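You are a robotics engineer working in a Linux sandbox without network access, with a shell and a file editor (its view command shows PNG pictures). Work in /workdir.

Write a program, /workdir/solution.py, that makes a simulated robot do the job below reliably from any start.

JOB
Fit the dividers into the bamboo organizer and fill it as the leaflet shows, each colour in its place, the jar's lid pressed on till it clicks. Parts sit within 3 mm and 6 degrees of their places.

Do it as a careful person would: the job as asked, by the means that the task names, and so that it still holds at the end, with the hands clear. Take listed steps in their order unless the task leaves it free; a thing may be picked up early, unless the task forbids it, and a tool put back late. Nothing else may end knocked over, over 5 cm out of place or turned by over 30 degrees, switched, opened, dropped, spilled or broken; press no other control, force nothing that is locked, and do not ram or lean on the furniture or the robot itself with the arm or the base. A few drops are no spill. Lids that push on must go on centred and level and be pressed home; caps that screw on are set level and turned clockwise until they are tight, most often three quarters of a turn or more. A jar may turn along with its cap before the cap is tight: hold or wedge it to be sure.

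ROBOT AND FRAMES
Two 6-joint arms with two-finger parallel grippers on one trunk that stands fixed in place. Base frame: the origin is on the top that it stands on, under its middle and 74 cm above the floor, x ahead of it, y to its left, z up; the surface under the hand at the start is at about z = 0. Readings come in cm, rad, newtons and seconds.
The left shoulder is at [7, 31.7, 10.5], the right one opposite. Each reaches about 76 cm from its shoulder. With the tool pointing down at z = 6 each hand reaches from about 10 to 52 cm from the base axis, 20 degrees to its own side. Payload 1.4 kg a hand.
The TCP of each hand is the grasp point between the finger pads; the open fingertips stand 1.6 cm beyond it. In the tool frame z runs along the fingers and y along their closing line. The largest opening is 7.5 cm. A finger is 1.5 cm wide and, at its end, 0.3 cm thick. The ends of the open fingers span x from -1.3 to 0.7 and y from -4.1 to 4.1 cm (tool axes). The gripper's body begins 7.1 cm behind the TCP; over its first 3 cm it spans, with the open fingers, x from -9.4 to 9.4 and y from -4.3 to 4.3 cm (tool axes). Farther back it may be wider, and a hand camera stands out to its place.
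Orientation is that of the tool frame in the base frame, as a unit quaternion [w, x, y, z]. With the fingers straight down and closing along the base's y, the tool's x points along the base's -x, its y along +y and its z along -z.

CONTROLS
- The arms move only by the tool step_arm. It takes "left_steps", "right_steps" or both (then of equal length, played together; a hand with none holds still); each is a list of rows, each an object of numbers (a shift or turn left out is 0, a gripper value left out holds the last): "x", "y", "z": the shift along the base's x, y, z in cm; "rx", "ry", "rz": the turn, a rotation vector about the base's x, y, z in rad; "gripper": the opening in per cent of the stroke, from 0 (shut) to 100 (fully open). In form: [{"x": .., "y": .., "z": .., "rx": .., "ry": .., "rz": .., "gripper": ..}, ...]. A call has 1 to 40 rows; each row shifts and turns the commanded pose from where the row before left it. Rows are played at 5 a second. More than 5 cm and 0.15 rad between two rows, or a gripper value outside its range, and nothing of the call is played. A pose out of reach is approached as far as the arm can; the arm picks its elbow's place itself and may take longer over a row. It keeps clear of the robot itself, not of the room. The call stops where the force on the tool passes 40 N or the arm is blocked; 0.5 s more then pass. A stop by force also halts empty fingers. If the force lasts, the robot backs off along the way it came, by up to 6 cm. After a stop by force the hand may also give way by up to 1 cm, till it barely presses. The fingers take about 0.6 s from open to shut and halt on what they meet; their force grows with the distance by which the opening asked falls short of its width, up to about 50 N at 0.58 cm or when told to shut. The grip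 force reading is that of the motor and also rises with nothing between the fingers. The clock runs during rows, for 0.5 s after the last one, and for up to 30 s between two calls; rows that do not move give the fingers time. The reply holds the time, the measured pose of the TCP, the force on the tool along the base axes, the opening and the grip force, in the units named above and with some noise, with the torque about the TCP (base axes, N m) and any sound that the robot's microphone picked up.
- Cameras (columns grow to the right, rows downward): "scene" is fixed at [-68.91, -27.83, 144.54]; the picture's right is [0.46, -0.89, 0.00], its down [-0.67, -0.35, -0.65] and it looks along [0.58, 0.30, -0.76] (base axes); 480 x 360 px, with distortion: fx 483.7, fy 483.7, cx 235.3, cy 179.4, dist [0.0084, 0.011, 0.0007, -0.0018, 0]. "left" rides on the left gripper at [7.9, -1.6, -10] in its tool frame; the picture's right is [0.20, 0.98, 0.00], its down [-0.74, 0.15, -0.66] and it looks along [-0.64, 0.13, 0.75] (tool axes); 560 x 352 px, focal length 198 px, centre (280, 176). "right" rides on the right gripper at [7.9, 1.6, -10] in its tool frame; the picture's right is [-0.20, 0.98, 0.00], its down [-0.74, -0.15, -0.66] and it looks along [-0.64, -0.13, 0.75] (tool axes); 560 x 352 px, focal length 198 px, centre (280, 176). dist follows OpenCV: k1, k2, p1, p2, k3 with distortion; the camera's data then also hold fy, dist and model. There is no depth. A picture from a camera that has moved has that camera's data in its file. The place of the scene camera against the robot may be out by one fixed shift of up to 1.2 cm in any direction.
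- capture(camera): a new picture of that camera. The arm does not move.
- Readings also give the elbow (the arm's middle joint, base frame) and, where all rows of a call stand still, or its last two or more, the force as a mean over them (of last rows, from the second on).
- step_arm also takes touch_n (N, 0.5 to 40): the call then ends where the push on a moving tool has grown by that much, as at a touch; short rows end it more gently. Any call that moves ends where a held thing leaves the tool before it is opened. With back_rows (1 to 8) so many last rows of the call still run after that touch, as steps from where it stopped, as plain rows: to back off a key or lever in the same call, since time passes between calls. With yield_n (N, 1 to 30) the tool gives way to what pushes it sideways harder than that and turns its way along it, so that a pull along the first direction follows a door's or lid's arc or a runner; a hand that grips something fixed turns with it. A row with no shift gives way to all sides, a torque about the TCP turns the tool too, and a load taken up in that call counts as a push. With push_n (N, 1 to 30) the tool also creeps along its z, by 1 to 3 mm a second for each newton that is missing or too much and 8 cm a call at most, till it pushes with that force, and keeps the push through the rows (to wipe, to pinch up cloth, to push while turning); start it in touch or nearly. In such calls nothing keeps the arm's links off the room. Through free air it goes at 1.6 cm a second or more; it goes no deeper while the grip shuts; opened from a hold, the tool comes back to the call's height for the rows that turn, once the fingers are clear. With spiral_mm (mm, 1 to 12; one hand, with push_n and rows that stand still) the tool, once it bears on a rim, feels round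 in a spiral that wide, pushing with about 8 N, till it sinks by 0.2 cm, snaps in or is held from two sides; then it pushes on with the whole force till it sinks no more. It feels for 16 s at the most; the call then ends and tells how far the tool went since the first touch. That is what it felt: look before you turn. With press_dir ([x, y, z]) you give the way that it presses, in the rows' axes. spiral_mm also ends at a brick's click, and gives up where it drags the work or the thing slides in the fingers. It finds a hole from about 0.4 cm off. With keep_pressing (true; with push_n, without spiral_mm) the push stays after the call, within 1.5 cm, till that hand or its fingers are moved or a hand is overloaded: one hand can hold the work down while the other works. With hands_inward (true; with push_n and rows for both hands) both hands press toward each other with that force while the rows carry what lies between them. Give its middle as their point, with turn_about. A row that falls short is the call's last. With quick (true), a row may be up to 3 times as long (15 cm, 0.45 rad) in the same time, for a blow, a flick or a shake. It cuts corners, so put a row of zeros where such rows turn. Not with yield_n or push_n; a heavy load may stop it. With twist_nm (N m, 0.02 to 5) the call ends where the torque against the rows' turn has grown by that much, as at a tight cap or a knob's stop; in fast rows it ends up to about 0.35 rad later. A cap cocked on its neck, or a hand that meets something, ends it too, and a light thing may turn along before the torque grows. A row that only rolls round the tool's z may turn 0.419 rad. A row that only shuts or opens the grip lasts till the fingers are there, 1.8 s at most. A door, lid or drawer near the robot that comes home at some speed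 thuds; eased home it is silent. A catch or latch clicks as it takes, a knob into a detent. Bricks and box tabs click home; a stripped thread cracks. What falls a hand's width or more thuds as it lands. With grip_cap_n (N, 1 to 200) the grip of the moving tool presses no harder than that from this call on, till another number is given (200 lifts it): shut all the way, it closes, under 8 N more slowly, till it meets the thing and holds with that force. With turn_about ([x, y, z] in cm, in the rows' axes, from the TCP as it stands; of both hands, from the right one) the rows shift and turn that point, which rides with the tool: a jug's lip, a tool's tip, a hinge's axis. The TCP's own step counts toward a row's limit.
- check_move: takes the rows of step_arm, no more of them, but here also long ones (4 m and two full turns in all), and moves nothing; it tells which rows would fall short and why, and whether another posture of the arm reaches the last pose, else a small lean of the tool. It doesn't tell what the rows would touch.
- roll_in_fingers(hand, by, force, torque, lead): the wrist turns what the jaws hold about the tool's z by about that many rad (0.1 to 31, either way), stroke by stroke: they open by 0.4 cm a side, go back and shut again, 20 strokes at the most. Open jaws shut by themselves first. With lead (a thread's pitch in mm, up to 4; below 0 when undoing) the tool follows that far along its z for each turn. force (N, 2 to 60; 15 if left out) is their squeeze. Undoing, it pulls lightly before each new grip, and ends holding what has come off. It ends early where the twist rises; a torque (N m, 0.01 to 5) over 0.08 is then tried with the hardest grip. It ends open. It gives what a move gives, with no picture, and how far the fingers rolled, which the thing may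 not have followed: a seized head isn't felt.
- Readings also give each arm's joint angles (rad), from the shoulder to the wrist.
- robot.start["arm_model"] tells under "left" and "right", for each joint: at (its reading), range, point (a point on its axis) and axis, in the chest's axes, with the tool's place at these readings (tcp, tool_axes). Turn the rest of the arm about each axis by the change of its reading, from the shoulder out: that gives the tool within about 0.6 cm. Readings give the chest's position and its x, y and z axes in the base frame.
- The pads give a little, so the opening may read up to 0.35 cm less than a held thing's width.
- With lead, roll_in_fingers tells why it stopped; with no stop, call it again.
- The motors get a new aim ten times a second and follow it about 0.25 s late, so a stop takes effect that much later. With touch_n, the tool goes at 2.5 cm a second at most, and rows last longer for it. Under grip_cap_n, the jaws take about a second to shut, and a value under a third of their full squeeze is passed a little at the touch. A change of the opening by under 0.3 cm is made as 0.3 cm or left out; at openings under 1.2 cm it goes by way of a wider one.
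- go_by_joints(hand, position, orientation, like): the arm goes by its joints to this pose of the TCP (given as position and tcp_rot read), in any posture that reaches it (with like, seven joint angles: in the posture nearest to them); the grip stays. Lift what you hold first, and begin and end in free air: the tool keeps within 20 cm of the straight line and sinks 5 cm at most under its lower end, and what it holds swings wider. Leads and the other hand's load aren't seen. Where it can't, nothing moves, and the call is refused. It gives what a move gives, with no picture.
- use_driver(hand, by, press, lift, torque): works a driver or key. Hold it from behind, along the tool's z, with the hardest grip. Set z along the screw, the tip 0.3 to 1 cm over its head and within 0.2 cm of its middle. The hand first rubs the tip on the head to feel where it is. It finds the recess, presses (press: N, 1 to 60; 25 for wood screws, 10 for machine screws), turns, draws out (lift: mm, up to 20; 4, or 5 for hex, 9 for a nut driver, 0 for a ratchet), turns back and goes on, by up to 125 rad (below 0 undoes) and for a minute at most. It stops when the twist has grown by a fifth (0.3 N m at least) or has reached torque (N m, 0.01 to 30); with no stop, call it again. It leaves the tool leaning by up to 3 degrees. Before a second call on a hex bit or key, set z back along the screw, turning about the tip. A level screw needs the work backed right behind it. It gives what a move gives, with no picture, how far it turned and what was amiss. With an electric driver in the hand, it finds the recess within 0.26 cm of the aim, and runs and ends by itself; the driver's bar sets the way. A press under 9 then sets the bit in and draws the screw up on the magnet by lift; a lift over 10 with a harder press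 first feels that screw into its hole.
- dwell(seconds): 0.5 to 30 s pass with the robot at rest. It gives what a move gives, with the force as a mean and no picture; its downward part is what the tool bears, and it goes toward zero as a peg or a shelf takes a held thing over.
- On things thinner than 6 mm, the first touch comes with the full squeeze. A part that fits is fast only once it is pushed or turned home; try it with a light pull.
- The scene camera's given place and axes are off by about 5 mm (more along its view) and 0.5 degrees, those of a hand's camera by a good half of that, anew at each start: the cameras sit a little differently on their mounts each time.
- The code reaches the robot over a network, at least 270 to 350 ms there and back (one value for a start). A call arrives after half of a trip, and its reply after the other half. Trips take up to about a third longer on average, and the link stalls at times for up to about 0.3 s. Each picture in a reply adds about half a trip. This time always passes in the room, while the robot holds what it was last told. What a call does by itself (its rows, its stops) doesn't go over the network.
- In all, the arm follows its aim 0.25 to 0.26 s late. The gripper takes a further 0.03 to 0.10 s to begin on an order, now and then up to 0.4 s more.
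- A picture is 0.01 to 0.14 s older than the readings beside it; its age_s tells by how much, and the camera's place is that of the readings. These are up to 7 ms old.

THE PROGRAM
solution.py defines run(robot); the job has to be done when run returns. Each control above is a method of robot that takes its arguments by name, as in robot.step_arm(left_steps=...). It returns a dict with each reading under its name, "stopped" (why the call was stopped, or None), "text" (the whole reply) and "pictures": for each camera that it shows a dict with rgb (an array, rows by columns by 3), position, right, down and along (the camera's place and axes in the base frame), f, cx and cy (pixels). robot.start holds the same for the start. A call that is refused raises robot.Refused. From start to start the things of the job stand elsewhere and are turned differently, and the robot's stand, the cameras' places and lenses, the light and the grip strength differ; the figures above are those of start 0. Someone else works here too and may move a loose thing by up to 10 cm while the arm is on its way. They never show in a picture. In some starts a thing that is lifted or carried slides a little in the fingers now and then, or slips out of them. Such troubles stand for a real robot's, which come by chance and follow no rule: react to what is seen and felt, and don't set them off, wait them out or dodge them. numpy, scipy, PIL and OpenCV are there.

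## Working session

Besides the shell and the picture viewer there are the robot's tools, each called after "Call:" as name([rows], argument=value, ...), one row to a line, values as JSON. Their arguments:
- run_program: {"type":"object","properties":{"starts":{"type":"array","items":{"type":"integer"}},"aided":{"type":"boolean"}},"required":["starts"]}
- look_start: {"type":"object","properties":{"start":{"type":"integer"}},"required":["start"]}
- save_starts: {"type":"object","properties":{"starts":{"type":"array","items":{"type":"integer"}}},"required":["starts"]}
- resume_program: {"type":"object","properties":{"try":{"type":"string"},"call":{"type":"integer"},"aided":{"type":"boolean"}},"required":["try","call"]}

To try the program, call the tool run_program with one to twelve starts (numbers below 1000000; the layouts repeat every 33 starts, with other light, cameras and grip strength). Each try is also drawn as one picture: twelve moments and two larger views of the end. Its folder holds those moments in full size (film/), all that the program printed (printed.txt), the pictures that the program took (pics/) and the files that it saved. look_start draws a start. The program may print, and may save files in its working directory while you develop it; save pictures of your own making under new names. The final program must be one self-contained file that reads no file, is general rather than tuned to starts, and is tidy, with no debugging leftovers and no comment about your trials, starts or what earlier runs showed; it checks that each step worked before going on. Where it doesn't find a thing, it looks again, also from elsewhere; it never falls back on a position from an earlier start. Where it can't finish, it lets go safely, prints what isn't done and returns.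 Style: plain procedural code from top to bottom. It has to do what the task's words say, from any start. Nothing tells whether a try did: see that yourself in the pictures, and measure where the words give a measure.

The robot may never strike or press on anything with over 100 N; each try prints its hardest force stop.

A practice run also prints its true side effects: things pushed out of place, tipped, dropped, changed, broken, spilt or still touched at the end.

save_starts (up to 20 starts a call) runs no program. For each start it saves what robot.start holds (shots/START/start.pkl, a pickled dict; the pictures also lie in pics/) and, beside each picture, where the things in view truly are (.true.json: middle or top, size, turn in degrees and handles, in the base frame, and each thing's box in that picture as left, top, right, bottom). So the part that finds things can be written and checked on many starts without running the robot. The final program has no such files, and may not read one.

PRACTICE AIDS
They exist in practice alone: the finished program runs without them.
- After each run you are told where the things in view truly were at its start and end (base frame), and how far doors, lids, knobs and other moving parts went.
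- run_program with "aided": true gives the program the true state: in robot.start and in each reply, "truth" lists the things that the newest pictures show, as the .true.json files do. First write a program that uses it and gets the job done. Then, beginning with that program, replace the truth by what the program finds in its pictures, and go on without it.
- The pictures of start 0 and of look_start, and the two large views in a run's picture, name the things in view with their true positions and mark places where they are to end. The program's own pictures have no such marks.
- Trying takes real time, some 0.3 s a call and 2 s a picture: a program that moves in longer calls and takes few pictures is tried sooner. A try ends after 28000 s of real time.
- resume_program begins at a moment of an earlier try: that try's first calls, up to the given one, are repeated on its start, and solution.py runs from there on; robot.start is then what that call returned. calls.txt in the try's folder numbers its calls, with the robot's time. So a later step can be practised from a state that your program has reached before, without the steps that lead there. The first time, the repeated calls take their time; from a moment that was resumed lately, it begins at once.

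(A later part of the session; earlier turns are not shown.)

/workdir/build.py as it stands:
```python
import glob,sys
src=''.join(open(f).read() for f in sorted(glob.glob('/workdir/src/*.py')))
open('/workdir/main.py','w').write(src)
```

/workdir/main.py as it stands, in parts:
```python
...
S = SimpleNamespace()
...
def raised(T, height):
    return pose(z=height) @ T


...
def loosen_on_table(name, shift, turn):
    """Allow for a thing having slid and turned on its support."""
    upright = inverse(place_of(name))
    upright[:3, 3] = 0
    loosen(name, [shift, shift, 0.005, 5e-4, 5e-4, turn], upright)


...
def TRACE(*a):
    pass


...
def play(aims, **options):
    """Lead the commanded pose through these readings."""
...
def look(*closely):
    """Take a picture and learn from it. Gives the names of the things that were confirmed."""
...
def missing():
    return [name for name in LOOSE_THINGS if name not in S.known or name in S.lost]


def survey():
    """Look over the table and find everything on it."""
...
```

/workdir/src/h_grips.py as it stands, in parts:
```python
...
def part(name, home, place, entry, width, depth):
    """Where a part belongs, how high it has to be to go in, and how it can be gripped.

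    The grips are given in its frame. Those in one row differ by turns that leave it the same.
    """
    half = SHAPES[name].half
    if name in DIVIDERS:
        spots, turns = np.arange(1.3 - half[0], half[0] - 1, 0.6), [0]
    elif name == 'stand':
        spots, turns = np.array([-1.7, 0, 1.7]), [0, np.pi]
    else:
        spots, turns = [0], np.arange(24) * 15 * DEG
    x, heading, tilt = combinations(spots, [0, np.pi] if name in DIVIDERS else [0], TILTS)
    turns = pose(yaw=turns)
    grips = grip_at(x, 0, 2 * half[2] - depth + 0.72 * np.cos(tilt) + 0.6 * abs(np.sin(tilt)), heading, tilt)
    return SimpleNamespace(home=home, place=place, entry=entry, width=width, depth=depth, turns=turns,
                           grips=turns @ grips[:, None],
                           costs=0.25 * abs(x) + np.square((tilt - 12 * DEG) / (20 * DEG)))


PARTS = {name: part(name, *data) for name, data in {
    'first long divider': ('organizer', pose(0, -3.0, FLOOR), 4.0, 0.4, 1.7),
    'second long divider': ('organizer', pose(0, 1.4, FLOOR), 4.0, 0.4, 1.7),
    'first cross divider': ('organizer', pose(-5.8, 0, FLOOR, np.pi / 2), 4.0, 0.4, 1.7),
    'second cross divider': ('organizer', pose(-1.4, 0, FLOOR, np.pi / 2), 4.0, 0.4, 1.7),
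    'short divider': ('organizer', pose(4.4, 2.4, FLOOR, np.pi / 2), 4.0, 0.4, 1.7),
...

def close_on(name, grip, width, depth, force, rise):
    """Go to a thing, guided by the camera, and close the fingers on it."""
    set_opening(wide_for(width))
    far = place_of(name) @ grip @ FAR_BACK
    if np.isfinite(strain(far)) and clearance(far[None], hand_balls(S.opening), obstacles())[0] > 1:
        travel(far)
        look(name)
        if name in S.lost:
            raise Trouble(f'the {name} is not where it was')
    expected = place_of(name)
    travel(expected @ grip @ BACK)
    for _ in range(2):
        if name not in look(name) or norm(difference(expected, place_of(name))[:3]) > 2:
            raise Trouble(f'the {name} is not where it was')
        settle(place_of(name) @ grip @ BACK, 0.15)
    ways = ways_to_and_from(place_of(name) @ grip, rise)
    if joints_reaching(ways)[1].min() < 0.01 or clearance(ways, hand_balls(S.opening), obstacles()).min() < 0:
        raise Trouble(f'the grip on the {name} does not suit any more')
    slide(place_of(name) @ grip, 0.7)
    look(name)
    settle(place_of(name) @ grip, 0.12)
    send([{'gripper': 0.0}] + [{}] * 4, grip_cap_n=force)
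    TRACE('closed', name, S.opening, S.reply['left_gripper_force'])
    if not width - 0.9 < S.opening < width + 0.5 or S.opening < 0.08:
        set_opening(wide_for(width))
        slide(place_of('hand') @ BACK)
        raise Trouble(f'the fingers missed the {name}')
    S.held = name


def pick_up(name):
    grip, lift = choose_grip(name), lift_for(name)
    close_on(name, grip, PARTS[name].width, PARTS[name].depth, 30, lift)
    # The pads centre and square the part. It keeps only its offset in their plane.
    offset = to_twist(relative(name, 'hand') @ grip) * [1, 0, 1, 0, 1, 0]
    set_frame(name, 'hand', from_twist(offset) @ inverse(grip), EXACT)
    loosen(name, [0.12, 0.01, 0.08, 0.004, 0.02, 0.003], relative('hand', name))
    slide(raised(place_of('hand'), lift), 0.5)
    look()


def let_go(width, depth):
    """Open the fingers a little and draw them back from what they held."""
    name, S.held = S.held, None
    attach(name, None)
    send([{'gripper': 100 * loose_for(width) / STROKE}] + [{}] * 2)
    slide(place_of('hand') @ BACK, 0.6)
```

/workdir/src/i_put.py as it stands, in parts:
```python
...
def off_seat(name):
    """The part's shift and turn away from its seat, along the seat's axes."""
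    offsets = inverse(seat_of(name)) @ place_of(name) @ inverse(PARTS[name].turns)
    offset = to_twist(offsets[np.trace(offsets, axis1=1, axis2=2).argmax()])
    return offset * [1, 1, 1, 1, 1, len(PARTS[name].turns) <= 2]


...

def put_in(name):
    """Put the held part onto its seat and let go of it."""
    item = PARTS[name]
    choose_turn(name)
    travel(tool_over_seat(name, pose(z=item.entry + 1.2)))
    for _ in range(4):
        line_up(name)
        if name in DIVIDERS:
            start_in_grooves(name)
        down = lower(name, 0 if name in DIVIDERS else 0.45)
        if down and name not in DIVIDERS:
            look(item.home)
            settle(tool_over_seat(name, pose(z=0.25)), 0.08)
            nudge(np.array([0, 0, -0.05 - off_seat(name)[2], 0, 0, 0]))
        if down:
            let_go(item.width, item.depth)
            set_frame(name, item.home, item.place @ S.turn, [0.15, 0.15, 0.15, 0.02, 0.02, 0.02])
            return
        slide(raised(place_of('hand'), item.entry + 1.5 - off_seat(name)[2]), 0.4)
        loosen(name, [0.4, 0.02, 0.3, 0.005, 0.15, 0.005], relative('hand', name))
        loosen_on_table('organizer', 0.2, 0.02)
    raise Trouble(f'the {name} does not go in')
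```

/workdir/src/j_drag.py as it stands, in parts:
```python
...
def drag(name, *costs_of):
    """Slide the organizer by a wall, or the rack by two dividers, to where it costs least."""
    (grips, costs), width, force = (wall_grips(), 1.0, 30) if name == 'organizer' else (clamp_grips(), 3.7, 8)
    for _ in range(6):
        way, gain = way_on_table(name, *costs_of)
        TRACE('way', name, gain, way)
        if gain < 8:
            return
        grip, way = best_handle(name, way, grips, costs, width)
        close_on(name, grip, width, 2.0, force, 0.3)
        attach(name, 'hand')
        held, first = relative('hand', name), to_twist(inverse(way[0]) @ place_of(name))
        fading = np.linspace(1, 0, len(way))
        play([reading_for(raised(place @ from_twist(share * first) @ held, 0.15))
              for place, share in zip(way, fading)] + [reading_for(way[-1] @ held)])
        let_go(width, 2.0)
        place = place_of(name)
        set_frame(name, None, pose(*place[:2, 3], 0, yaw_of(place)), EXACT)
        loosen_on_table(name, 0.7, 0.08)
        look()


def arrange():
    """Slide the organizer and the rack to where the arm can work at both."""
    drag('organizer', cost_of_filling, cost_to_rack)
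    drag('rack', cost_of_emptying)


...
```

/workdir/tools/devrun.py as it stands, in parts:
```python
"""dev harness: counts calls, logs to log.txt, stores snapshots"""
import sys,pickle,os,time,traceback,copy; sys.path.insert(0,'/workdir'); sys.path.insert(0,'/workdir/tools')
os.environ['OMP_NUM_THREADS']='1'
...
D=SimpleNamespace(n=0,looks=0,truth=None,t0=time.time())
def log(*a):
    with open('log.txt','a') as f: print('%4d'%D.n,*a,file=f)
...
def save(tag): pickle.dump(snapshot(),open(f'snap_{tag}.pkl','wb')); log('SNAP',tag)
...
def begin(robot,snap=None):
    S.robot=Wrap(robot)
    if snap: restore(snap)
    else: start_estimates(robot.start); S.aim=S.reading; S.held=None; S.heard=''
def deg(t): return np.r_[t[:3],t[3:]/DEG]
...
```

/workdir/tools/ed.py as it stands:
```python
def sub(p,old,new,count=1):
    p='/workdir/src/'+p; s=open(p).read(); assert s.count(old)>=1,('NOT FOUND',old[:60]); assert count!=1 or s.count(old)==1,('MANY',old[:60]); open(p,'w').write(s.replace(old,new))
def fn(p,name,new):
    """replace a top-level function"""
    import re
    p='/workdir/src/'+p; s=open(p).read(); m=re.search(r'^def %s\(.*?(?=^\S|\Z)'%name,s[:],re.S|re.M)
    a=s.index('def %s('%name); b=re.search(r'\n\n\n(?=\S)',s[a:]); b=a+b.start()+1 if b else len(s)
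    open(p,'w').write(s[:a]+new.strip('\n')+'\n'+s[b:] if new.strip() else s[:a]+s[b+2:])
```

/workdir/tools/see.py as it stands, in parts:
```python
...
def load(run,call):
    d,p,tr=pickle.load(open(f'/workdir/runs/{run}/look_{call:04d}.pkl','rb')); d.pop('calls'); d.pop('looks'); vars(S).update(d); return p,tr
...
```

```bash
cd /workdir; cat > /tmp/e.py <<'E'
import sys; sys.path.insert(0,'/workdir/tools')
from ed import *
sub('i_put.py','''def put_in(name):''','''def press_down(limit):
    """Press down step by step until something clicks or the push has grown to the limit."""
    S.heard, free = '', S.reply['left_contact_force'][2]
    for _ in range(12):
        play([raised(S.aim, -0.07), raised(S.aim, -0.14)])
        TRACE('press', '', S.reading[:3, 3], np.array(S.reply['left_contact_force']))
        if 'click' in S.heard or S.reply['left_contact_force'][2] - free > limit:
            break
    play([raised(S.aim, min(0.8, max(0, S.reading[2, 3] - S.aim[2, 3])))])
    return 'click' in S.heard


def put_in(name):''')
sub('i_put.py','''        if down:
            let_go''','''        if down and name == 'lid':
            TRACE('lid', '', press_down(30), None)
        if down:
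            let_go''')
sub('h_grips.py','def close_on(name, grip, width, depth, force, rise):','def close_on(name, grip, width, force, rise):')
sub('h_grips.py','PARTS[name].width, PARTS[name].depth, 30','PARTS[name].width, 30')
sub('h_grips.py','def let_go(width, depth):','def let_go(width):')
sub('h_grips.py','width=width, depth=depth, turns','width=width, turns')
sub('i_put.py','let_go(item.width, item.depth)','let_go(item.width)')
sub('j_drag.py','width, 2.0, force','width, force')
sub('j_drag.py','let_go(width, 2.0)','let_go(width)')
E
python3 /tmp/e.py; python3 build.py; cat > solution.py <<'E'
import sys; sys.path.insert(0,'/workdir/tools')
from devrun import *
def run(robot):
    begin(robot)
    try:
        survey(); log('missing',missing()); save('survey')
        arrange(); save('arranged')
        for name in PARTS:
            pick_up(name); put_in(name)
            loosen_on_table('organizer',0.15,0.015); seen=look(name); log('RESULT',name,name in seen,deg(off_seat(name))); save(name.replace(' ','_'))
    except Exception: log(traceback.format_exc())
    log('time',time.time()-D.t0)
E
```

```text
(no output)
```

Call:
run_program(starts=[0,1,3,7,13,19], aided=true)

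```text
start 0: the program ran to its end; ended at 926 s after 587 calls; force stops 0; side effects: none; picture: runs/014_start0/film.png
truly, at the start (base frame, cm): bamboo organizer middle [37.6, 23.8, 2.3], turned -140.0 degrees; long divider middle [54.5, 43.6, 2.5], turned -116.0 degrees; long divider middle [51.4, 45.1, 2.5], turned -116.0 degrees; cross divider middle [48.4, 46.6, 2.5], turned -116.0 degrees; cross divider middle [45.3, 48.2, 2.5], turned -116.0 degrees; short divider middle [42.3, 49.7, 2.5], turned -116.0 degrees; red nail polish middle [23.8, 16.1, 4.0], turned -125.0 degrees; teal nail polish middle [16.8, 20.5, 4.0], turned -149.0 degrees; yellow nail polish middle [16.3, 12.1, 4.0], turned -99.0 degrees; blue nail polish middle [5.7, 14.2, 4.0], turned -109.0 degrees; lipstick stand middle [34.3, -2.1, 2.7], turned -130.0 degrees; pink lipstick middle [30.7, 9.7, 3.6], turned -105.0 degrees; orange lipstick middle [33.2, 4.3, 3.6], turned -163.0 degrees; purple lipstick middle [24.0, 9.4, 3.6], turned -108.0 degrees; cotton swab jar middle [14.4, -2.9, 3.5], turned -101.0 degrees; jar lid middle [25.6, -10.8, 0.7], turned -157.0 degrees
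truly, at the end (base frame, cm): bamboo organizer middle [37.0, 24.6, 2.3], turned 167.0 degrees; long divider middle [36.7, 23.2, 2.5], turned 167.0 degrees; long divider middle [37.7, 27.6, 2.5], turned 167.0 degrees; cross divider middle [38.4, 24.3, 2.5], turned -103.0 degrees; cross divider middle [42.7, 23.3, 2.5], turned -103.0 degrees; short divider middle [32.2, 23.3, 2.5], turned -102.0 degrees; red nail polish middle [45.9, 27.9, 4.5], turned -112.0 degrees; teal nail polish middle [41.5, 28.9, 4.5], turned -146.0 degrees; yellow nail polish middle [44.9, 23.5, 4.5], turned -52.0 degrees; blue nail polish middle [40.6, 24.5, 4.5], turned -64.0 degrees; lipstick stand middle [33.8, 30.7, 3.2], turned -13.0 degrees; pink lipstick middle [37.0, 30.0, 6.9], turned -96.0 degrees; orange lipstick middle [33.7, 30.7, 6.9], turned -130.0 degrees; purple lipstick middle [30.5, 31.4, 6.9], turned -64.0 degrees; cotton swab jar middle [29.2, 22.2, 4.0], turned -93.0 degrees; jar lid middle [29.2, 22.2, 7.4], turned -147.0 degrees

start 1: the program ran to its end; ended at 102 s after 53 calls; force stops 0; side effects: divider long2 is still touched; picture: runs/014_start1/film.png
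truly, at the start (base frame, cm): bamboo organizer middle [42.3, 19.9, 2.3], turned -139.0 degrees; long divider middle [63.4, 33.6, 2.5], turned -142.0 degrees; long divider middle [61.4, 36.3, 2.5], turned -142.0 degrees; cross divider middle [59.3, 39.0, 2.5], turned -142.0 degrees; cross divider middle [57.2, 41.7, 2.5], turned -142.0 degrees; short divider middle [55.1, 44.4, 2.5], turned -142.0 degrees; red nail polish middle [29.0, 26.2, 4.0], turned -131.0 degrees; teal nail polish middle [16.4, 26.1, 4.0], turned -149.0 degrees; yellow nail polish middle [24.4, 15.4, 4.0], turned -133.0 degrees; blue nail polish middle [9.7, 12.8, 4.0], turned -122.0 degrees; lipstick stand middle [30.3, 3.9, 2.7], turned -127.0 degrees; pink lipstick middle [24.2, 24.3, 3.6], turned -144.0 degrees; orange lipstick middle [23.8, 6.8, 3.6], turned -145.0 degrees; purple lipstick middle [20.6, 1.1, 3.6], turned -165.0 degrees; cotton swab jar middle [12.9, -4.2, 3.5], turned -142.0 degrees; jar lid middle [20.4, -7.7, 0.7], turned -127.0 degrees
truly, at the end (base frame, cm): bamboo organizer middle [38.0, 15.5, 2.3], turned 142.0 degrees; long divider middle [63.4, 33.7, 2.5], turned -143.0 degrees; long divider middle [43.6, 21.8, 6.0], turned 149.0 degrees; cross divider middle [59.3, 39.1, 2.5], turned -142.0 degrees; cross divider middle [57.2, 41.8, 2.5], turned -142.0 degrees; short divider middle [55.1, 44.4, 2.5], turned -142.0 degrees; red nail polish middle [29.0, 26.2, 4.0], turned -131.0 degrees; teal nail polish middle [16.4, 26.1, 4.0], turned -149.0 degrees; yellow nail polish middle [23.4, 14.4, 4.0], turned -131.0 degrees; blue nail polish middle [9.7, 12.8, 4.0], turned -122.0 degrees; lipstick stand middle [30.3, 3.9, 2.7], turned -127.0 degrees; pink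 lipstick middle [24.2, 24.3, 3.6], turned -144.0 degrees; orange lipstick middle [23.8, 6.8, 3.6], turned -145.0 degrees; purple lipstick middle [20.6, 1.1, 3.6], turned -165.0 degrees; cotton swab jar middle [12.9, -4.2, 3.5], turned -142.0 degrees; jar lid middle [20.4, -7.7, 0.7], turned -127.0 degrees

start 3: the program ran to its end; ended at 335 s after 188 calls; force stops 0; side effects: divider cross1 is still touched; picture: runs/014_start3/film.png
truly, at the start (base frame, cm): bamboo organizer middle [49.1, 4.0, 2.3], turned 175.0 degrees; long divider middle [75.1, 8.8, 2.5], turned 158.0 degrees; long divider middle [76.4, 12.0, 2.5], turned 158.0 degrees; cross divider middle [77.6, 15.1, 2.5], turned 158.0 degrees; cross divider middle [78.9, 18.3, 2.5], turned 158.0 degrees; short divider middle [80.1, 21.4, 2.5], turned 158.0 degrees; red nail polish middle [38.7, 20.6, 4.0], turned 166.0 degrees; teal nail polish middle [29.8, 13.6, 4.0], turned 172.0 degrees; yellow nail polish middle [20.6, 14.2, 4.0], turned 153.0 degrees; blue nail polish middle [19.0, 8.7, 4.0], turned -179.0 degrees; lipstick stand middle [29.7, -2.5, 2.7], turned 160.0 degrees; pink lipstick middle [34.0, 4.3, 3.6], turned 173.0 degrees; orange lipstick middle [26.5, 8.8, 3.6], turned -178.0 degrees; purple lipstick middle [20.5, 1.8, 3.6], turned -179.0 degrees; cotton swab jar middle [14.3, 2.3, 3.5], turned -169.0 degrees; jar lid middle [22.4, -13.1, 0.7], turned -179.0 degrees
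truly, at the end (base frame, cm): bamboo organizer middle [44.7, 8.0, 2.3], turned 116.0 degrees; long divider middle [43.4, 7.4, 2.5], turned 115.0 degrees; long divider middle [47.4, 9.3, 2.5], turned 115.0 degrees; cross divider middle [45.1, 6.8, 7.5], turned -154.0 degrees; cross divider middle [47.1, 2.7, 2.5], turned -154.0 degrees; short divider middle [62.8, 30.4, 2.5], turned 169.0 degrees; red nail polish middle [38.7, 20.6, 4.0], turned 166.0 degrees; teal nail polish middle [29.8, 13.6, 4.0], turned 172.0 degrees; yellow nail polish middle [20.6, 14.2, 4.0], turned 153.0 degrees; blue nail polish middle [19.0, 8.7, 4.0], turned -179.0 degrees; lipstick stand middle [29.7, -2.5, 2.7], turned 160.0 degrees; pink lipstick middle [34.0, 4.3, 3.6], turned 173.0 degrees; orange lipstick middle [26.5, 8.8, 3.6], turned -178.0 degrees; purple lipstick middle [20.5, 1.8, 3.6], turned -179.0 degrees; cotton swab jar middle [14.3, 2.3, 3.5], turned -169.0 degrees; jar lid middle [22.4, -13.1, 0.7], turned -179.0 degrees

start 7: the program ran to its end; ended at 545 s after 299 calls; force stops 0; side effects: divider short is still touched; picture: runs/014_start7/film.png
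truly, at the start (base frame, cm): bamboo organizer middle [37.3, 25.1, 2.3], turned -144.0 degrees; long divider middle [59.5, 42.5, 2.5], turned -140.0 degrees; long divider middle [57.3, 45.1, 2.5], turned -140.0 degrees; cross divider middle [55.1, 47.7, 2.5], turned -140.0 degrees; cross divider middle [52.9, 50.3, 2.5], turned -140.0 degrees; short divider middle [50.7, 52.9, 2.5], turned -140.0 degrees; red nail polish middle [19.3, 20.3, 4.0], turned -110.0 degrees; teal nail polish middle [19.9, 11.9, 4.0], turned -154.0 degrees; yellow nail polish middle [15.1, 6.4, 4.0], turned -155.0 degrees; blue nail polish middle [11.7, -7.1, 4.0], turned -107.0 degrees; lipstick stand middle [34.2, 1.2, 2.7], turned -138.0 degrees; pink lipstick middle [30.1, 10.7, 3.6], turned -143.0 degrees; orange lipstick middle [16.1, 15.1, 3.6], turned -140.0 degrees; purple lipstick middle [19.0, 1.4, 3.6], turned -113.0 degrees; cotton swab jar middle [26.6, 3.3, 3.5], turned -127.0 degrees; jar lid middle [23.5, -7.0, 0.7], turned -116.0 degrees
truly, at the end (base frame, cm): bamboo organizer middle [36.8, 25.2, 2.3], turned 159.0 degrees; long divider middle [36.3, 23.9, 2.5], turned 159.0 degrees; long divider middle [37.9, 28.0, 2.5], turned 159.0 degrees; cross divider middle [38.1, 24.7, 2.5], turned -111.0 degrees; cross divider middle [42.2, 23.2, 2.5], turned -111.0 degrees; short divider middle [31.7, 24.6, 8.2], turned -110.0 degrees; red nail polish middle [19.3, 20.3, 4.0], turned -110.0 degrees; teal nail polish middle [19.9, 11.9, 4.0], turned -154.0 degrees; yellow nail polish middle [15.1, 6.4, 4.0], turned -155.0 degrees; lipstick stand middle [34.2, 1.2, 2.7], turned -138.0 degrees; pink lipstick middle [30.1, 10.7, 3.6], turned -143.0 degrees; orange lipstick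 middle [16.1, 15.1, 3.6], turned -140.0 degrees; cotton swab jar middle [26.6, 3.3, 3.5], turned -127.0 degrees; jar lid middle [23.5, -7.0, 0.7], turned -116.0 degrees; cactus middle [29.3, -44.9, 8.1], turned -135.0 degrees; leaflet middle [52.7, -4.0, 13.3], turned -143.0 degrees

start 13: the program ran to its end; ended at 139 s after 68 calls; force stops 0; side effects: divider long2 is still touched; picture: runs/014_start13/film.png
truly, at the start (base frame, cm): bamboo organizer middle [37.5, 24.9, 2.3], turned -145.0 degrees; long divider middle [71.5, 32.5, 2.5], turned -101.0 degrees; long divider middle [68.2, 33.1, 2.5], turned -101.0 degrees; cross divider middle [64.8, 33.7, 2.5], turned -101.0 degrees; cross divider middle [61.5, 34.4, 2.5], turned -101.0 degrees; short divider middle [58.2, 35.0, 2.5], turned -101.0 degrees; teal nail polish middle [16.2, 21.3, 4.0], turned -124.0 degrees; yellow nail polish middle [9.3, 10.2, 4.0], turned -147.0 degrees; blue nail polish middle [16.7, 9.2, 4.0], turned -152.0 degrees; lipstick stand middle [29.3, 4.0, 2.7], turned -130.0 degrees; pink lipstick middle [29.4, 11.0, 3.6], turned -137.0 degrees; orange lipstick middle [34.8, 2.2, 3.6], turned -123.0 degrees; purple lipstick middle [12.2, 14.8, 3.6], turned -100.0 degrees; cotton swab jar middle [13.3, -3.1, 3.5], turned -120.0 degrees; jar lid middle [23.4, -10.3, 0.7], turned -129.0 degrees; cactus middle [29.3, -44.9, 8.1], turned -135.0 degrees
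truly, at the end (base frame, cm): bamboo organizer middle [35.2, 24.5, 2.3], turned 146.0 degrees; long divider middle [59.9, 29.5, 2.5], turned -146.0 degrees; long divider middle [33.9, 21.8, 7.5], turned -123.0 degrees; cross divider middle [56.0, 35.1, 2.5], turned -146.0 degrees; cross divider middle [54.2, 37.8, 2.5], turned -146.0 degrees; short divider middle [52.1, 40.8, 2.5], turned -146.0 degrees; red nail polish middle [24.8, 35.0, 4.0], turned -145.0 degrees; teal nail polish middle [16.2, 21.3, 4.0], turned -124.0 degrees; yellow nail polish middle [9.3, 10.2, 4.0], turned -147.0 degrees; blue nail polish middle [16.7, 9.2, 4.0], turned -152.0 degrees; lipstick stand middle [29.3, 4.0, 2.7], turned -130.0 degrees; pink lipstick middle [29.4, 11.0, 3.6], turned -137.0 degrees; orange lipstick middle [34.8, 2.2, 3.6], turned -123.0 degrees; purple lipstick middle [12.2, 14.8, 3.6], turned -100.0 degrees; cotton swab jar middle [13.3, -3.1, 3.5], turned -120.0 degrees; jar lid middle [23.4, -10.3, 0.7], turned -129.0 degrees

start 19: the program ran to its end; ended at 31 s after 18 calls; force stops 0; side effects: none; picture: runs/014_start19/film.png
truly, at the start (base frame, cm): bamboo organizer middle [50.2, 1.0, 2.3], turned -178.0 degrees; long divider middle [75.5, 4.2, 2.5], turned 151.0 degrees; long divider middle [77.1, 7.2, 2.5], turned 151.0 degrees; cross divider middle [78.8, 10.2, 2.5], turned 151.0 degrees; cross divider middle [80.4, 13.2, 2.5], turned 151.0 degrees; short divider middle [82.1, 16.2, 2.5], turned 151.0 degrees; red nail polish middle [40.9, 18.6, 4.0], turned 143.0 degrees; teal nail polish middle [27.6, 12.7, 4.0], turned -155.0 degrees; blue nail polish middle [10.7, 10.6, 4.0], turned 180.0 degrees; lipstick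 stand middle [31.9, -2.6, 2.7], turned -179.0 degrees; pink lipstick middle [35.8, 12.3, 3.6], turned 167.0 degrees; orange lipstick middle [30.3, 3.2, 3.6], turned -159.0 degrees; purple lipstick middle [20.3, 14.0, 3.6], turned -156.0 degrees; cotton swab jar middle [17.5, 2.2, 3.5], turned 180.0 degrees; jar lid middle [26.4, -9.4, 0.7], turned 167.0 degrees; leaflet middle [54.3, -22.5, 13.3], turned -171.0 degrees
truly, at the end (base frame, cm): bamboo organizer middle [50.2, 1.0, 2.3], turned -178.0 degrees; long divider middle [75.5, 4.2, 2.5], turned 151.0 degrees; long divider middle [77.1, 7.2, 2.5], turned 151.0 degrees; cross divider middle [78.8, 10.2, 2.5], turned 151.0 degrees; cross divider middle [80.4, 13.2, 2.5], turned 151.0 degrees; short divider middle [82.1, 16.2, 2.5], turned 151.0 degrees; red nail polish middle [40.9, 18.6, 4.0], turned 143.0 degrees; teal nail polish middle [27.6, 12.7, 4.0], turned -155.0 degrees; yellow nail polish middle [29.8, 20.1, 4.0], turned 172.0 degrees; blue nail polish middle [10.7, 10.6, 4.0], turned 180.0 degrees; lipstick stand middle [31.9, -2.6, 2.7], turned -179.0 degrees; pink lipstick middle [35.8, 12.3, 3.6], turned 167.0 degrees; orange lipstick middle [30.3, 3.2, 3.6], turned -159.0 degrees; purple lipstick middle [20.3, 14.0, 3.6], turned -156.0 degrees; cotton swab jar middle [17.5, 2.2, 3.5], turned 180.0 degrees; jar lid middle [26.4, -9.4, 0.7], turned 167.0 degrees
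```

```bash
cd /workdir/runs; grep -E "RESULT|SOUND|press|lid|time|STOP" 014_start0/log.txt | cut -c1-150; for s in 1 3 7 13 19; do echo "== $s"; grep -vE '^  File|^    |Traceback' 014_start$s/log.txt | tail -n 9 | cut -c1-170; done
```

```text
  74 RESULT first long divider True [ 0.08 -0.03 -0.1   0.21  0.51  0.13]
 110 RESULT second long divider True [ 0.03  0.01 -0.04 -0.13  0.47 -0.2 ]
 150 RESULT first cross divider True [-0.    0.01  0.01  0.53  0.09  0.07]
 190 RESULT second cross divider True [-0.    0.01 -0.    0.46  0.18  0.24]
 229 RESULT short divider True [ 0.04 -0.   -0.01  0.44  0.46  0.6 ]
 267 RESULT red polish True [ 0.18 -0.03 -0.11 -0.12  0.08 -0.  ]
 301 RESULT teal polish True [ 0.09 -0.03 -0.01 -0.42  1.66 -0.  ]
 337 RESULT yellow polish True [ 0.2   0.07  0.02 -0.27  0.99 -0.  ]
 375 RESULT blue polish True [ 0.08  0.04  0.03 -0.22  1.39 -0.  ]
 413 RESULT stand True [ 0.03  0.   -0.1  -0.07  0.55  0.1 ]
 445 RESULT pink lipstick True [ 0.01 -0.03 -0.02  0.35  0.13  0.  ]
 478 RESULT orange lipstick True [-0.07  0.03 -0.04 -0.25  0.36  0.  ]
 507 RESULT purple lipstick True [-0.09  0.01 -0.    0.02 -0.12 -0.  ]
 544 RESULT jar True [ 0.01 -0.17 -0.18 -0.03 -0.54 -0.  ]
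 544 grip lid cost 3.4 [-0.07  0.28  1.85] tilt 16
 554 closed lid 5.11 29.0
 567 over lid [ 0.07 -0.01  1.03  0.02 -0.12 -0.  ] None
 568 lower lid [0.48 0.52 0.  ] [-0.1  0.2  0.2]
 572 press  [29.03 22.63  8.3 ] [0.2 0.  6. ]
 573 press  [29.02 22.65  8.24] [-0.8  0.3 11. ]
 574 press  [29.01 22.72  8.16] [-0.8  0.7 11.1]
 575 press  [28.99 22.69  8.12] [-1.   0.6 16.7]
 576 press  [29.   22.68  8.11] [-1.1 -0.2 18.4]
 577 press  [29.04 22.67  7.79] [-2.   0.5 18.9]
 578 press  [29.04 22.66  7.73] [-1.   0.3 18.2]
 579 press  [29.05 22.59  7.67] [-1.5  1.3 21.2]
 580 press  [29.07 22.61  7.55] [-2.3  1.4 21.7]
 581 press  [29.07 22.6   7.46] [-2.2  0.2 22.2]
 582 press  [29.07 22.64  7.4 ] [-1.7  1.2 24.5]
 583 press  [29.01 22.7   7.24] [-2.4  1.4 25.1]
 587 RESULT lid True [ 0.11  0.12 -0.02 -0.1  -0.3  -0.  ]
 587 SNAP lid
 587 time 740.5320203304291
== 1
  35 closed organizer 1.0 32.2
  39 way organizer 0.0 r36 az-20 h-16 -> r36 az-20 h-16
  39 way rack 3.2429818669793304 r54 az9 h28 -> r52 az9 h28
  39 SNAP arranged
  39 grip first long divider cost 1.9 [ 2.78 -0.    3.8 ] tilt 24
  49 closed first long divider 0.33 32.3
main.Trouble: a pose is out of reach

  53 time 86.83413314819336
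== 3
 169 lower first cross divider [0.   0.13 0.  ] [-0.1 -1.   0.6]
 170 lower first cross divider [-0.15  0.01  1.  ] [-2.3  2.2  0.1]
 173 RESULT first cross divider False [ 0.  0.  0.  0. -0.  0.]
 173 SNAP first_cross_divider
 173 grip second cross divider cost 2.0 [ 4.38 -0.    3.8 ] tilt 24
 184 closed second cross divider 0.34 34.0
main.Trouble: the second cross divider does not show in the fingers

 188 time 269.382196187973
== 7
 293 start short divider [ 0.   -0.07  3.12  0.02  0.87  0.16] [0.9 0.  0.5]
 294 lower short divider [2.57 2.97 0.  ] [-0.1 -0.7  0.5]
 295 lower short divider [2.67 2.94 1.  ] [ 1.7 -0.1  0.9]
 296 lower short divider [2.64 2.96 2.  ] [ 0.2 -0.3 -0.6]
 297 lower short divider [2.66 2.89 3.  ] [-0.1 -1.2  0.8]
 298 lower short divider [2.59 2.87 4.  ] [ 0.7 -0.7 -0.1]
main.Trouble: the short divider does not go in

 299 time 470.057062625885
== 13
  38 handle rack [17.   17.   11.31] [-1.49 -5.2   4.17] tilt 44
  51 closed rack 3.26 11.8
  55 way rack 2.5648096592130862 r50 az7 h29 -> r50 az7 h23
  55 SNAP arranged
  55 grip first long divider cost 1.9 [ 2.78 -0.    3.8 ] tilt 24
  64 closed first long divider 0.32 32.6
main.Trouble: a pose is out of reach

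  68 time 111.64995694160461
== 19
  18 flip [62.09 69.77]
main.Trouble: a pose is out of reach

  18 time 37.32354497909546
```

View /workdir/runs/014_start0/film.png

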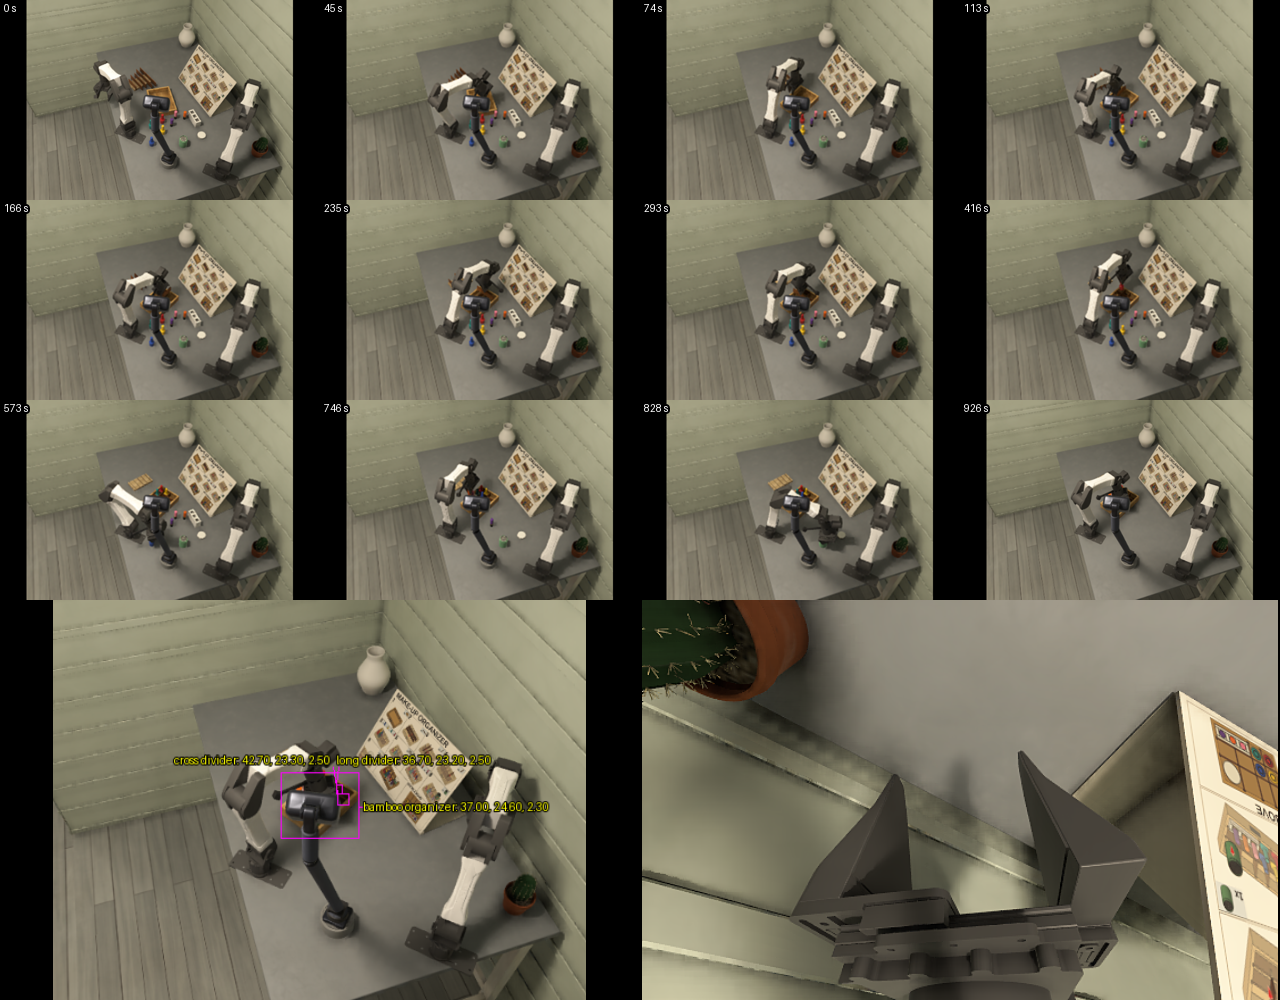

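```bash
cd /workdir/runs/014_start0; ls | grep -v look_ | head -30; sed -n '570,586p' calls.txt | cut -c1-220; python3 - <<'E'
import pickle,sys
sys.path.insert(0,'/workdir')
d,p,t=pickle.load(open(sorted(__import__('glob').glob('look_*.pkl'))[-1],'rb'))
print(d['reply'].keys()); print(repr(d['heard'][-3000:])[:1800]); 
import re
print(set(re.findall(r'[a-z_ ]{4,}',d['heard'])))
print([x for x in t if 'jar' in str(x)])
E
```

```text
calls.txt
film
film.png
log.txt
pics
printed.txt
snap_arranged.pkl
snap_blue_polish.pkl
snap_first_cross_divider.pkl
snap_first_long_divider.pkl
snap_jar.pkl
snap_lid.pkl
snap_orange_lipstick.pkl
snap_pink_lipstick.pkl
snap_purple_lipstick.pkl
snap_red_polish.pkl
snap_second_cross_divider.pkl
snap_second_long_divider.pkl
snap_short_divider.pkl
snap_stand.pkl
snap_survey.pkl
snap_teal_polish.pkl
snap_yellow_polish.pkl
solution.py
570 904.8 s step_arm
571 905.8 s step_arm
572 907.0 s step_arm
573 908.2 s step_arm
574 909.4 s step_arm
575 910.6 s step_arm
576 911.9 s step_arm
577 913.1 s step_arm
578 914.3 s step_arm
579 915.5 s step_arm
580 916.8 s step_arm
581 918.0 s step_arm
582 919.2 s step_arm
583 920.4 s step_arm
584 921.4 s step_arm
585 923.0 s step_arm
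586 925.2 s step_arm
dict_keys(['stopped', 'text', 't', 'left_position', 'left_tcp_rot', 'left_contact_force', 'left_torque', 'left_opening', 'left_gripper_force', 'left_joint angles', 'left_elbow', 'right_position', 'right_tcp_rot', 'right_contact_force', 'right_torque', 'right_opening', 'right_gripper_force', 'right_joint angles', 'right_elbow', "left joints allow a turn about the tool's z of", 'chest position', 'chest axes', 'truth'])
"t_opening: 5.11\nleft_gripper_force: 28.7\nleft_joint angles: [0.291, -0.124, 0.0, 2.133, 0.972, 1.374, -0.731]\nleft_elbow: [4.8, 30.39, 36.7]\nright_position: [39.92, -29.7, 13.09]\nright_tcp_rot: [0.004, 0.003, 1.0, 0.005]\nright_contact_force: [0.2, 0.2, -0.6]\nright_torque: [0.0, 0.02, 0.03]\nright_opening: 7.51\nright_gripper_force: 0.1\nright_joint angles: [0.003, 0.431, 0.0, 1.272, 1.429, 1.56, 0.009]\nright_elbow: [19.01, -30.01, 34.51]\nleft joints allow a turn about the tool's z of: [1.222, -2.967]\nchest position: [0.01, 0.01, 10.51]\nchest axes: [[1.0, 0.0, 0.0003], [0.0, 1.0, 0.0002], [-0.0003, -0.0002, 1.0]]t: 921.4\nleft_position: [29.17, 22.57, 7.66]\nleft_tcp_rot: [0.103, 0.494, 0.86, -0.078]\nleft_contact_force: [-1.5, 0.4, 15.3]\nleft_torque: [0.0, -0.22, 0.02]\nleft_opening: 5.11\nleft_gripper_force: 29.2\nleft_joint angles: [0.295, -0.124, 0.0, 2.117, 0.981, 1.374, -0.73]\nleft_elbow: [4.8, 30.39, 36.7]\nright_position: [39.92, -29.7, 13.09]\nright_tcp_rot: [0.004, 0.003, 1.0, 0.005]\nright_contact_force: [-0.3, 0.5, -0.2]\nright_torque: [-0.01, 0.0, 0.0]\nright_opening: 7.51\nright_gripper_force: 0.1\nright_joint angles: [0.003, 0.431, 0.0, 1.272, 1.429, 1.56, 0.009]\nright_elbow: [19.01, -30.01, 34.51]\nleft joints allow a turn about the tool's z of: [1.222, -2.967]\nchest position: [0.01, 0.01, 10.51]\nchest axes: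 [[1.0, 0.0, 0.0002], [0.0, 1.0, 0.0001], [-0.0002, -0.0001, 1.0]]t: 923.0\nleft_position: [29.05, 22.64, 7.29]\nleft_tcp_rot: [0.095, 0.496, 0.86, -0.078]\nleft_contact_force: [-1.2, 0.2, 0.2]\nleft_mean force: [-0.69, 0.48, 2.11]\nleft_torque: [0.0, 0.02, -0.01]\nleft_opening: 6.01\nleft_gripper_force: 0.0\nleft_joint angles: [0.297, -0.113, 0.0, 2.122, 0.981, 1.377, -0.735]\nleft_elbow: [4.99, 30.28, 36.69]\nright_position: [39.92, 
{'right_torque', 'chest position', 'left_mean force', 's z of', 'heard', 'chest axes', 'left_position', 'right_mean force', 'left joints allow a turn about the tool', 'left_joint angles', 'right_elbow', 'right_tcp_rot', 'right_position', 'left_gripper_force', 'right_opening', 'left_tcp_rot', 'right_contact_force', ' snapt', 'right_joint angles', 'left_contact_force', 'left_opening', 'left_torque', 'right_gripper_force', 'left_elbow'}
[{'name': 'cotton swab jar', 'centre': [29.2, 22.2, 4.0], 'size': [5.0, 5.0, 7.0], 'yaw': -93.0, 'tilt': 0, 'foot_top_z': [0.5, 7.5]}, {'name': 'jar lid', 'centre': [29.2, 22.2, 7.4], 'size': [5.2, 5.2, 1.4], 'yaw': -147.0, 'tilt': 0, 'foot_top_z': [6.7, 8.1]}]
```

```bash
cd /workdir/runs; for s in 1 13 19; do grep -E '^  File' 014_start$s/log.txt | sed 's/.*line//' | tr '\n' ';'; echo; done; grep -E "short" 014_start7/log.txt | cut -c1-130; grep -E "cross|long" 014_start3/log.txt | cut -c1-130
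```

```text
 9, in run; 1468, in put_in;_up; 1185, in settle; 1152, in reading_for;
 9, in run; 1468, in put_in;_up; 1185, in settle; 1152, in reading_for;
 6, in run; 1735, in survey; 1708, in go_and_look_from; 1165, in travel; 1085, in way_to;
 208 grip short divider cost 1.0 [ 1.89 -0.    3.8 ] tilt 16
 217 closed short divider 0.36 30.7
 229 over short divider [-0.14 -0.05  4.85  0.11  6.08  0.1 ] None
 230 start short divider [-0.09 -0.03  4.21 -0.23  6.02 -0.03] [0.5 0.4 0. ]
 231 start short divider [-0.02 -0.    3.88 -0.05  5.87 -0.11] [-0.8 -0.2  0.1]
 232 start short divider [ 0.14 -0.02  3.32 -0.16  2.78  0.34] [0.6 0.5 0. ]
 233 start short divider [ 0.11 -0.04  3.    0.02  1.01  0.31] [0.1 0.7 0.3]
 234 lower short divider [2.44 2.5  0.  ] [-0.4 -0.2 -0.1]
 235 lower short divider [2.2  2.26 0.  ] [0.4 0.  1.5]
 236 lower short divider [1.96 2.07 0.  ] [-1.4  0.7  0.1]
 237 lower short divider [1.77 1.93 0.  ] [-1.1  0.5 -1. ]
 238 lower short divider [1.63 1.79 1.  ] [-0.2  0.1 -0.1]
 239 lower short divider [1.49 1.69 2.  ] [ 0.9 -0.6 -0.5]
 240 lower short divider [1.39 1.53 3.  ] [0.  0.4 0.4]
 241 lower short divider [1.23 1.42 4.  ] [-0.3 -0.1 -0.8]
 250 over short divider [-0.11  0.01  4.82 -0.08  6.19 -0.16] None
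 251 start short divider [-0.2  -0.04  4.2  -0.11  6.17 -0.32] [-0.1 -0.4  0.3]
 252 start short divider [-0.11 -0.11  3.99 -0.17  6.08 -0.31] [1.6 0.3 0.3]
 253 start short divider [ 0.05 -0.1   3.46 -0.19  2.92  0.14] [-0.9  0.4  0. ]
 254 start short divider [ 0.04 -0.08  3.11  0.24  1.29  0.23] [1.1 0.  0.6]
 255 lower short divider [2.56 2.86 0.  ] [-0.2 -1.2  0. ]
 256 lower short divider [2.56 2.72 1.  ] [1.1 0.1 0.9]
 257 lower short divider [2.42 2.64 2.  ] [-0.7  0.9 -0.2]
 258 lower short divider [2.34 2.55 3.  ] [0.6 0.8 0.4]
 259 lower short divider [2.25 2.45 4.  ] [0.4 0.1 0.1]
 270 over short divider [-0.12  0.04  4.8  -0.01  6.32 -0.27] None
 271 start short divider [-0.23 -0.05  4.1  -0.24  6.37 -0.02] [-0.6 -0.2  0.7]
 272 start short divider [-0.07 -0.02  4.01 -0.03  6.07 -0.11] [ 0.7 -0.4  0.4]
 273 start short divider [ 0.1  -0.07  3.41 -0.06  2.91  0.19] [ 0.3  1.2 -0.1]
 274 start short divider [ 0.1  -0.08  3.07 -0.01  0.78  0.02] [1.1 0.5 0.1]
 275 lower short divider [2.52 2.72 0.  ] [0.3 0.3 1.2]
 276 lower short divider [2.42 2.64 0.  ] [0.4 0.3 0.5]
 277 lower short divider [2.34 2.5  1.  ] [ 0.2 -0.3  0. ]
 278 lower short divider [2.2  2.41 2.  ] [-0.9 -0.8  0.3]
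 279 lower short divider [2.11 2.29 3.  ] [-0.3 -0.2 -0.2]
 280 lower short divider [1.99 2.22 4.  ] [-1.  -1.4  0.2]
 289 over short divider [-0.13 -0.03  4.76  0.14  6.19 -0.13] None
 290 start short divider [-0.21 -0.09  4.11  0.06  6.26  0.04] [ 0.4 -0.1  0.6]
 291 start short divider [-0.01 -0.    3.93 -0.27  6.05 -0.34] [-0.3  1.1  0.8]
 292 start short divider [ 0.03 -0.05  3.5  -0.11  3.32  0.18] [ 0.1  1.  -0.1]
 293 start short divider [ 0.   -0.07  3.12  0.02  0.87  0.16] [0.9 0.  0.5]
 294 lower short divider [2.57 2.97 0.  ] [-0.1 -0.7  0.5]
 295 lower short divider [2.67 2.94 1.  ] [ 1.7 -0.1  0.9]
 296 lower short divider [2.64 2.96 2.  ] [ 0.2 -0.3 -0.6]
 297 lower short divider [2.66 2.89 3.  ] [-0.1 -1.2  0.8]
 298 lower short divider [2.59 2.87 4.  ] [ 0.7 -0.7 -0.1]
main.Trouble: the short divider does not go in
  54 grip first long divider cost 2.1 [ 5.18 -0.    3.8 ] tilt 24
  64 closed first long divider 0.34 29.3
  77 over first long divider [-0.27  0.07  4.86  0.12  3.27 -0.12] None
  78 start first long divider [-0.17 -0.03  4.3   0.05  3.23  0.  ] [-0.6 -0.4  0.9]
  79 start first long divider [-0.08 -0.08  4.03  0.05  3.07  0.17] [-1.  0.  0.]
  80 start first long divider [ 0.01 -0.05  3.7   0.04  2.28 -0.27] [ 1.5 -0.5 -0.2]
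  81 start first long divider [ 0.04 -0.06  3.23  0.25  1.3  -0.27] [ 0.1 -1.   0.9]
  82 lower first long divider [2.68 2.9  0.  ] [-2.1  0.7 -1. ]
  83 lower first long divider [2.6  2.58 1.  ] [ 1.9  0.6 -0.8]
  84 lower first long divider [2.03 2.17 0.  ] [-0.2  0.4  0.8]
  85 lower first long divider [1.62 1.82 0.  ] [ 0.2 -0.1  0.2]
  86 lower first long divider [1.52 1.5  1.  ] [-1.3  0.  -0.3]
  87 lower first long divider [0.95 1.1  0.  ] [ 0.8 -1.   0.6]
  88 lower first long divider [0.55 0.77 0.  ] [0.1 0.3 1.5]
  89 lower first long divider [0.47 0.5  1.  ] [ 0.1 -0.1  0.5]
  90 lower first long divider [0.   0.11 0.  ] [ 0.7 -0.5  1. ]
  93 RESULT first long divider True [ 0.02 -0.07 -0.01 -0.2   0.34  0.34]
  93 SNAP first_long_divider
  93 grip second long divider cost 1.9 [ 4.58 -0.    3.8 ] tilt 24
 103 closed second long divider 0.34 31.2
 112 over second long divider [-0.16 -0.01  4.85 -0.01  3.21 -0.1 ] None
 113 start second long divider [-0.19 -0.05  4.13  0.06  3.11 -0.1 ] [-0.2 -0.5 -0.3]
 114 start second long divider [-0.05 -0.01  3.7  -0.04  3.05 -0.08] [ 2.1  0.2 -0.5]
 115 start second long divider [ 0.03 -0.09  3.56  0.13  2.33 -0.13] [ 1.1 -0.6  0.7]
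 116 start second long divider [ 0.03 -0.05  3.13  0.14  1.23 -0.09] [-1.5 -0.3 -0.9]
 117 lower second long divider [2.58 2.65 0.  ] [ 0.5 -0.6  0.2]
 118 lower second long divider [2.1  2.28 0.  ] [-0.4  0.4  0. ]
 119 lower second long divider [1.73 1.91 0.  ] [-0.2 -0.3 -0.2]
 120 lower second long divider [1.36 1.51 0.  ] [ 0.4 -1.7  0.4]
 121 lower second long divider [0.96 1.06 0.  ] [ 0.  -0.2  0.4]
 122 lower second long divider [0.51 0.64 0.  ] [-1.4 -0.1  0.1]
 123 lower second long divider [0.09 0.29 0.  ] [ 0.1 -0.1  0. ]
 124 lower second long divider [-0.01  0.1   1.  ] [ 1.3 -0.3  0.8]
 127 RESULT second long divider True [ 0.04 -0.04 -0.06 -0.03  0.48 -0.  ]
 127 SNAP second_long_divider
 127 grip first cross divider cost 2.5 [ 3.86 -0.    3.77] tilt 32
 140 closed first cross divider 0.32 29.1
 154 over first cross divider [-0.2  -0.08  4.8  -0.29  4.3   0.21] None
 155 start first cross divider [-0.13 -0.1   4.08 -0.08  4.26  0.15] [0.4 0.3 0.3]
 156 start first cross divider [ 0.03 -0.05  3.95 -0.04  4.1  -0.01] [-0.7  1.  -1. ]
 157 start first cross divider [ 0.   -0.05  3.64  0.09  2.66  0.35] [ 0.5 -0.6  0.6]
 158 start first cross divider [0.09 0.   3.17 0.03 0.95 0.21] [-0.6  1.2 -0.9]
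 159 lower first cross divider [2.62 2.84 0.  ] [-1.7  0.4 -0.3]
 160 lower first cross divider [2.54 2.65 1.  ] [-1.   2.1  0.4]
 161 lower first cross divider [2.35 2.47 0.  ] [ 1.1 -1.1  1.3]
 162 lower first cross divider [2.17 2.25 0.  ] [ 0.2 -0.5 -0.2]
 163 lower first cross divider [1.95 1.83 0.  ] [ 1.3 -1.5  0.3]
 164 lower first cross divider [1.53 1.61 0.  ] [0.7 0.  0.2]
 165 lower first cross divider [1.06 1.21 0.  ] [-0.4 -0.3  0.2]
 166 lower first cross divider [0.66 0.86 0.  ] [-0.2 -0.2 -0.3]
 167 lower first cross divider [0.56 0.63 1.  ] [ 0.1 -0.4  0.1]
 168 lower first cross divider [0.08 0.25 0.  ] [ 0.  -0.5  1.1]
 169 lower first cross divider [0.   0.13 0.  ] [-0.1 -1.   0.6]
 170 lower first cross divider [-0.15  0.01  1.  ] [-2.3  2.2  0.1]
 173 RESULT first cross divider False [ 0.  0.  0.  0. -0.  0.]
 173 SNAP first_cross_divider
 173 grip second cross divider cost 2.0 [ 4.38 -0.    3.8 ] tilt 24
 184 closed second cross divider 0.34 34.0
main.Trouble: the second cross divider does not show in the fingers
```

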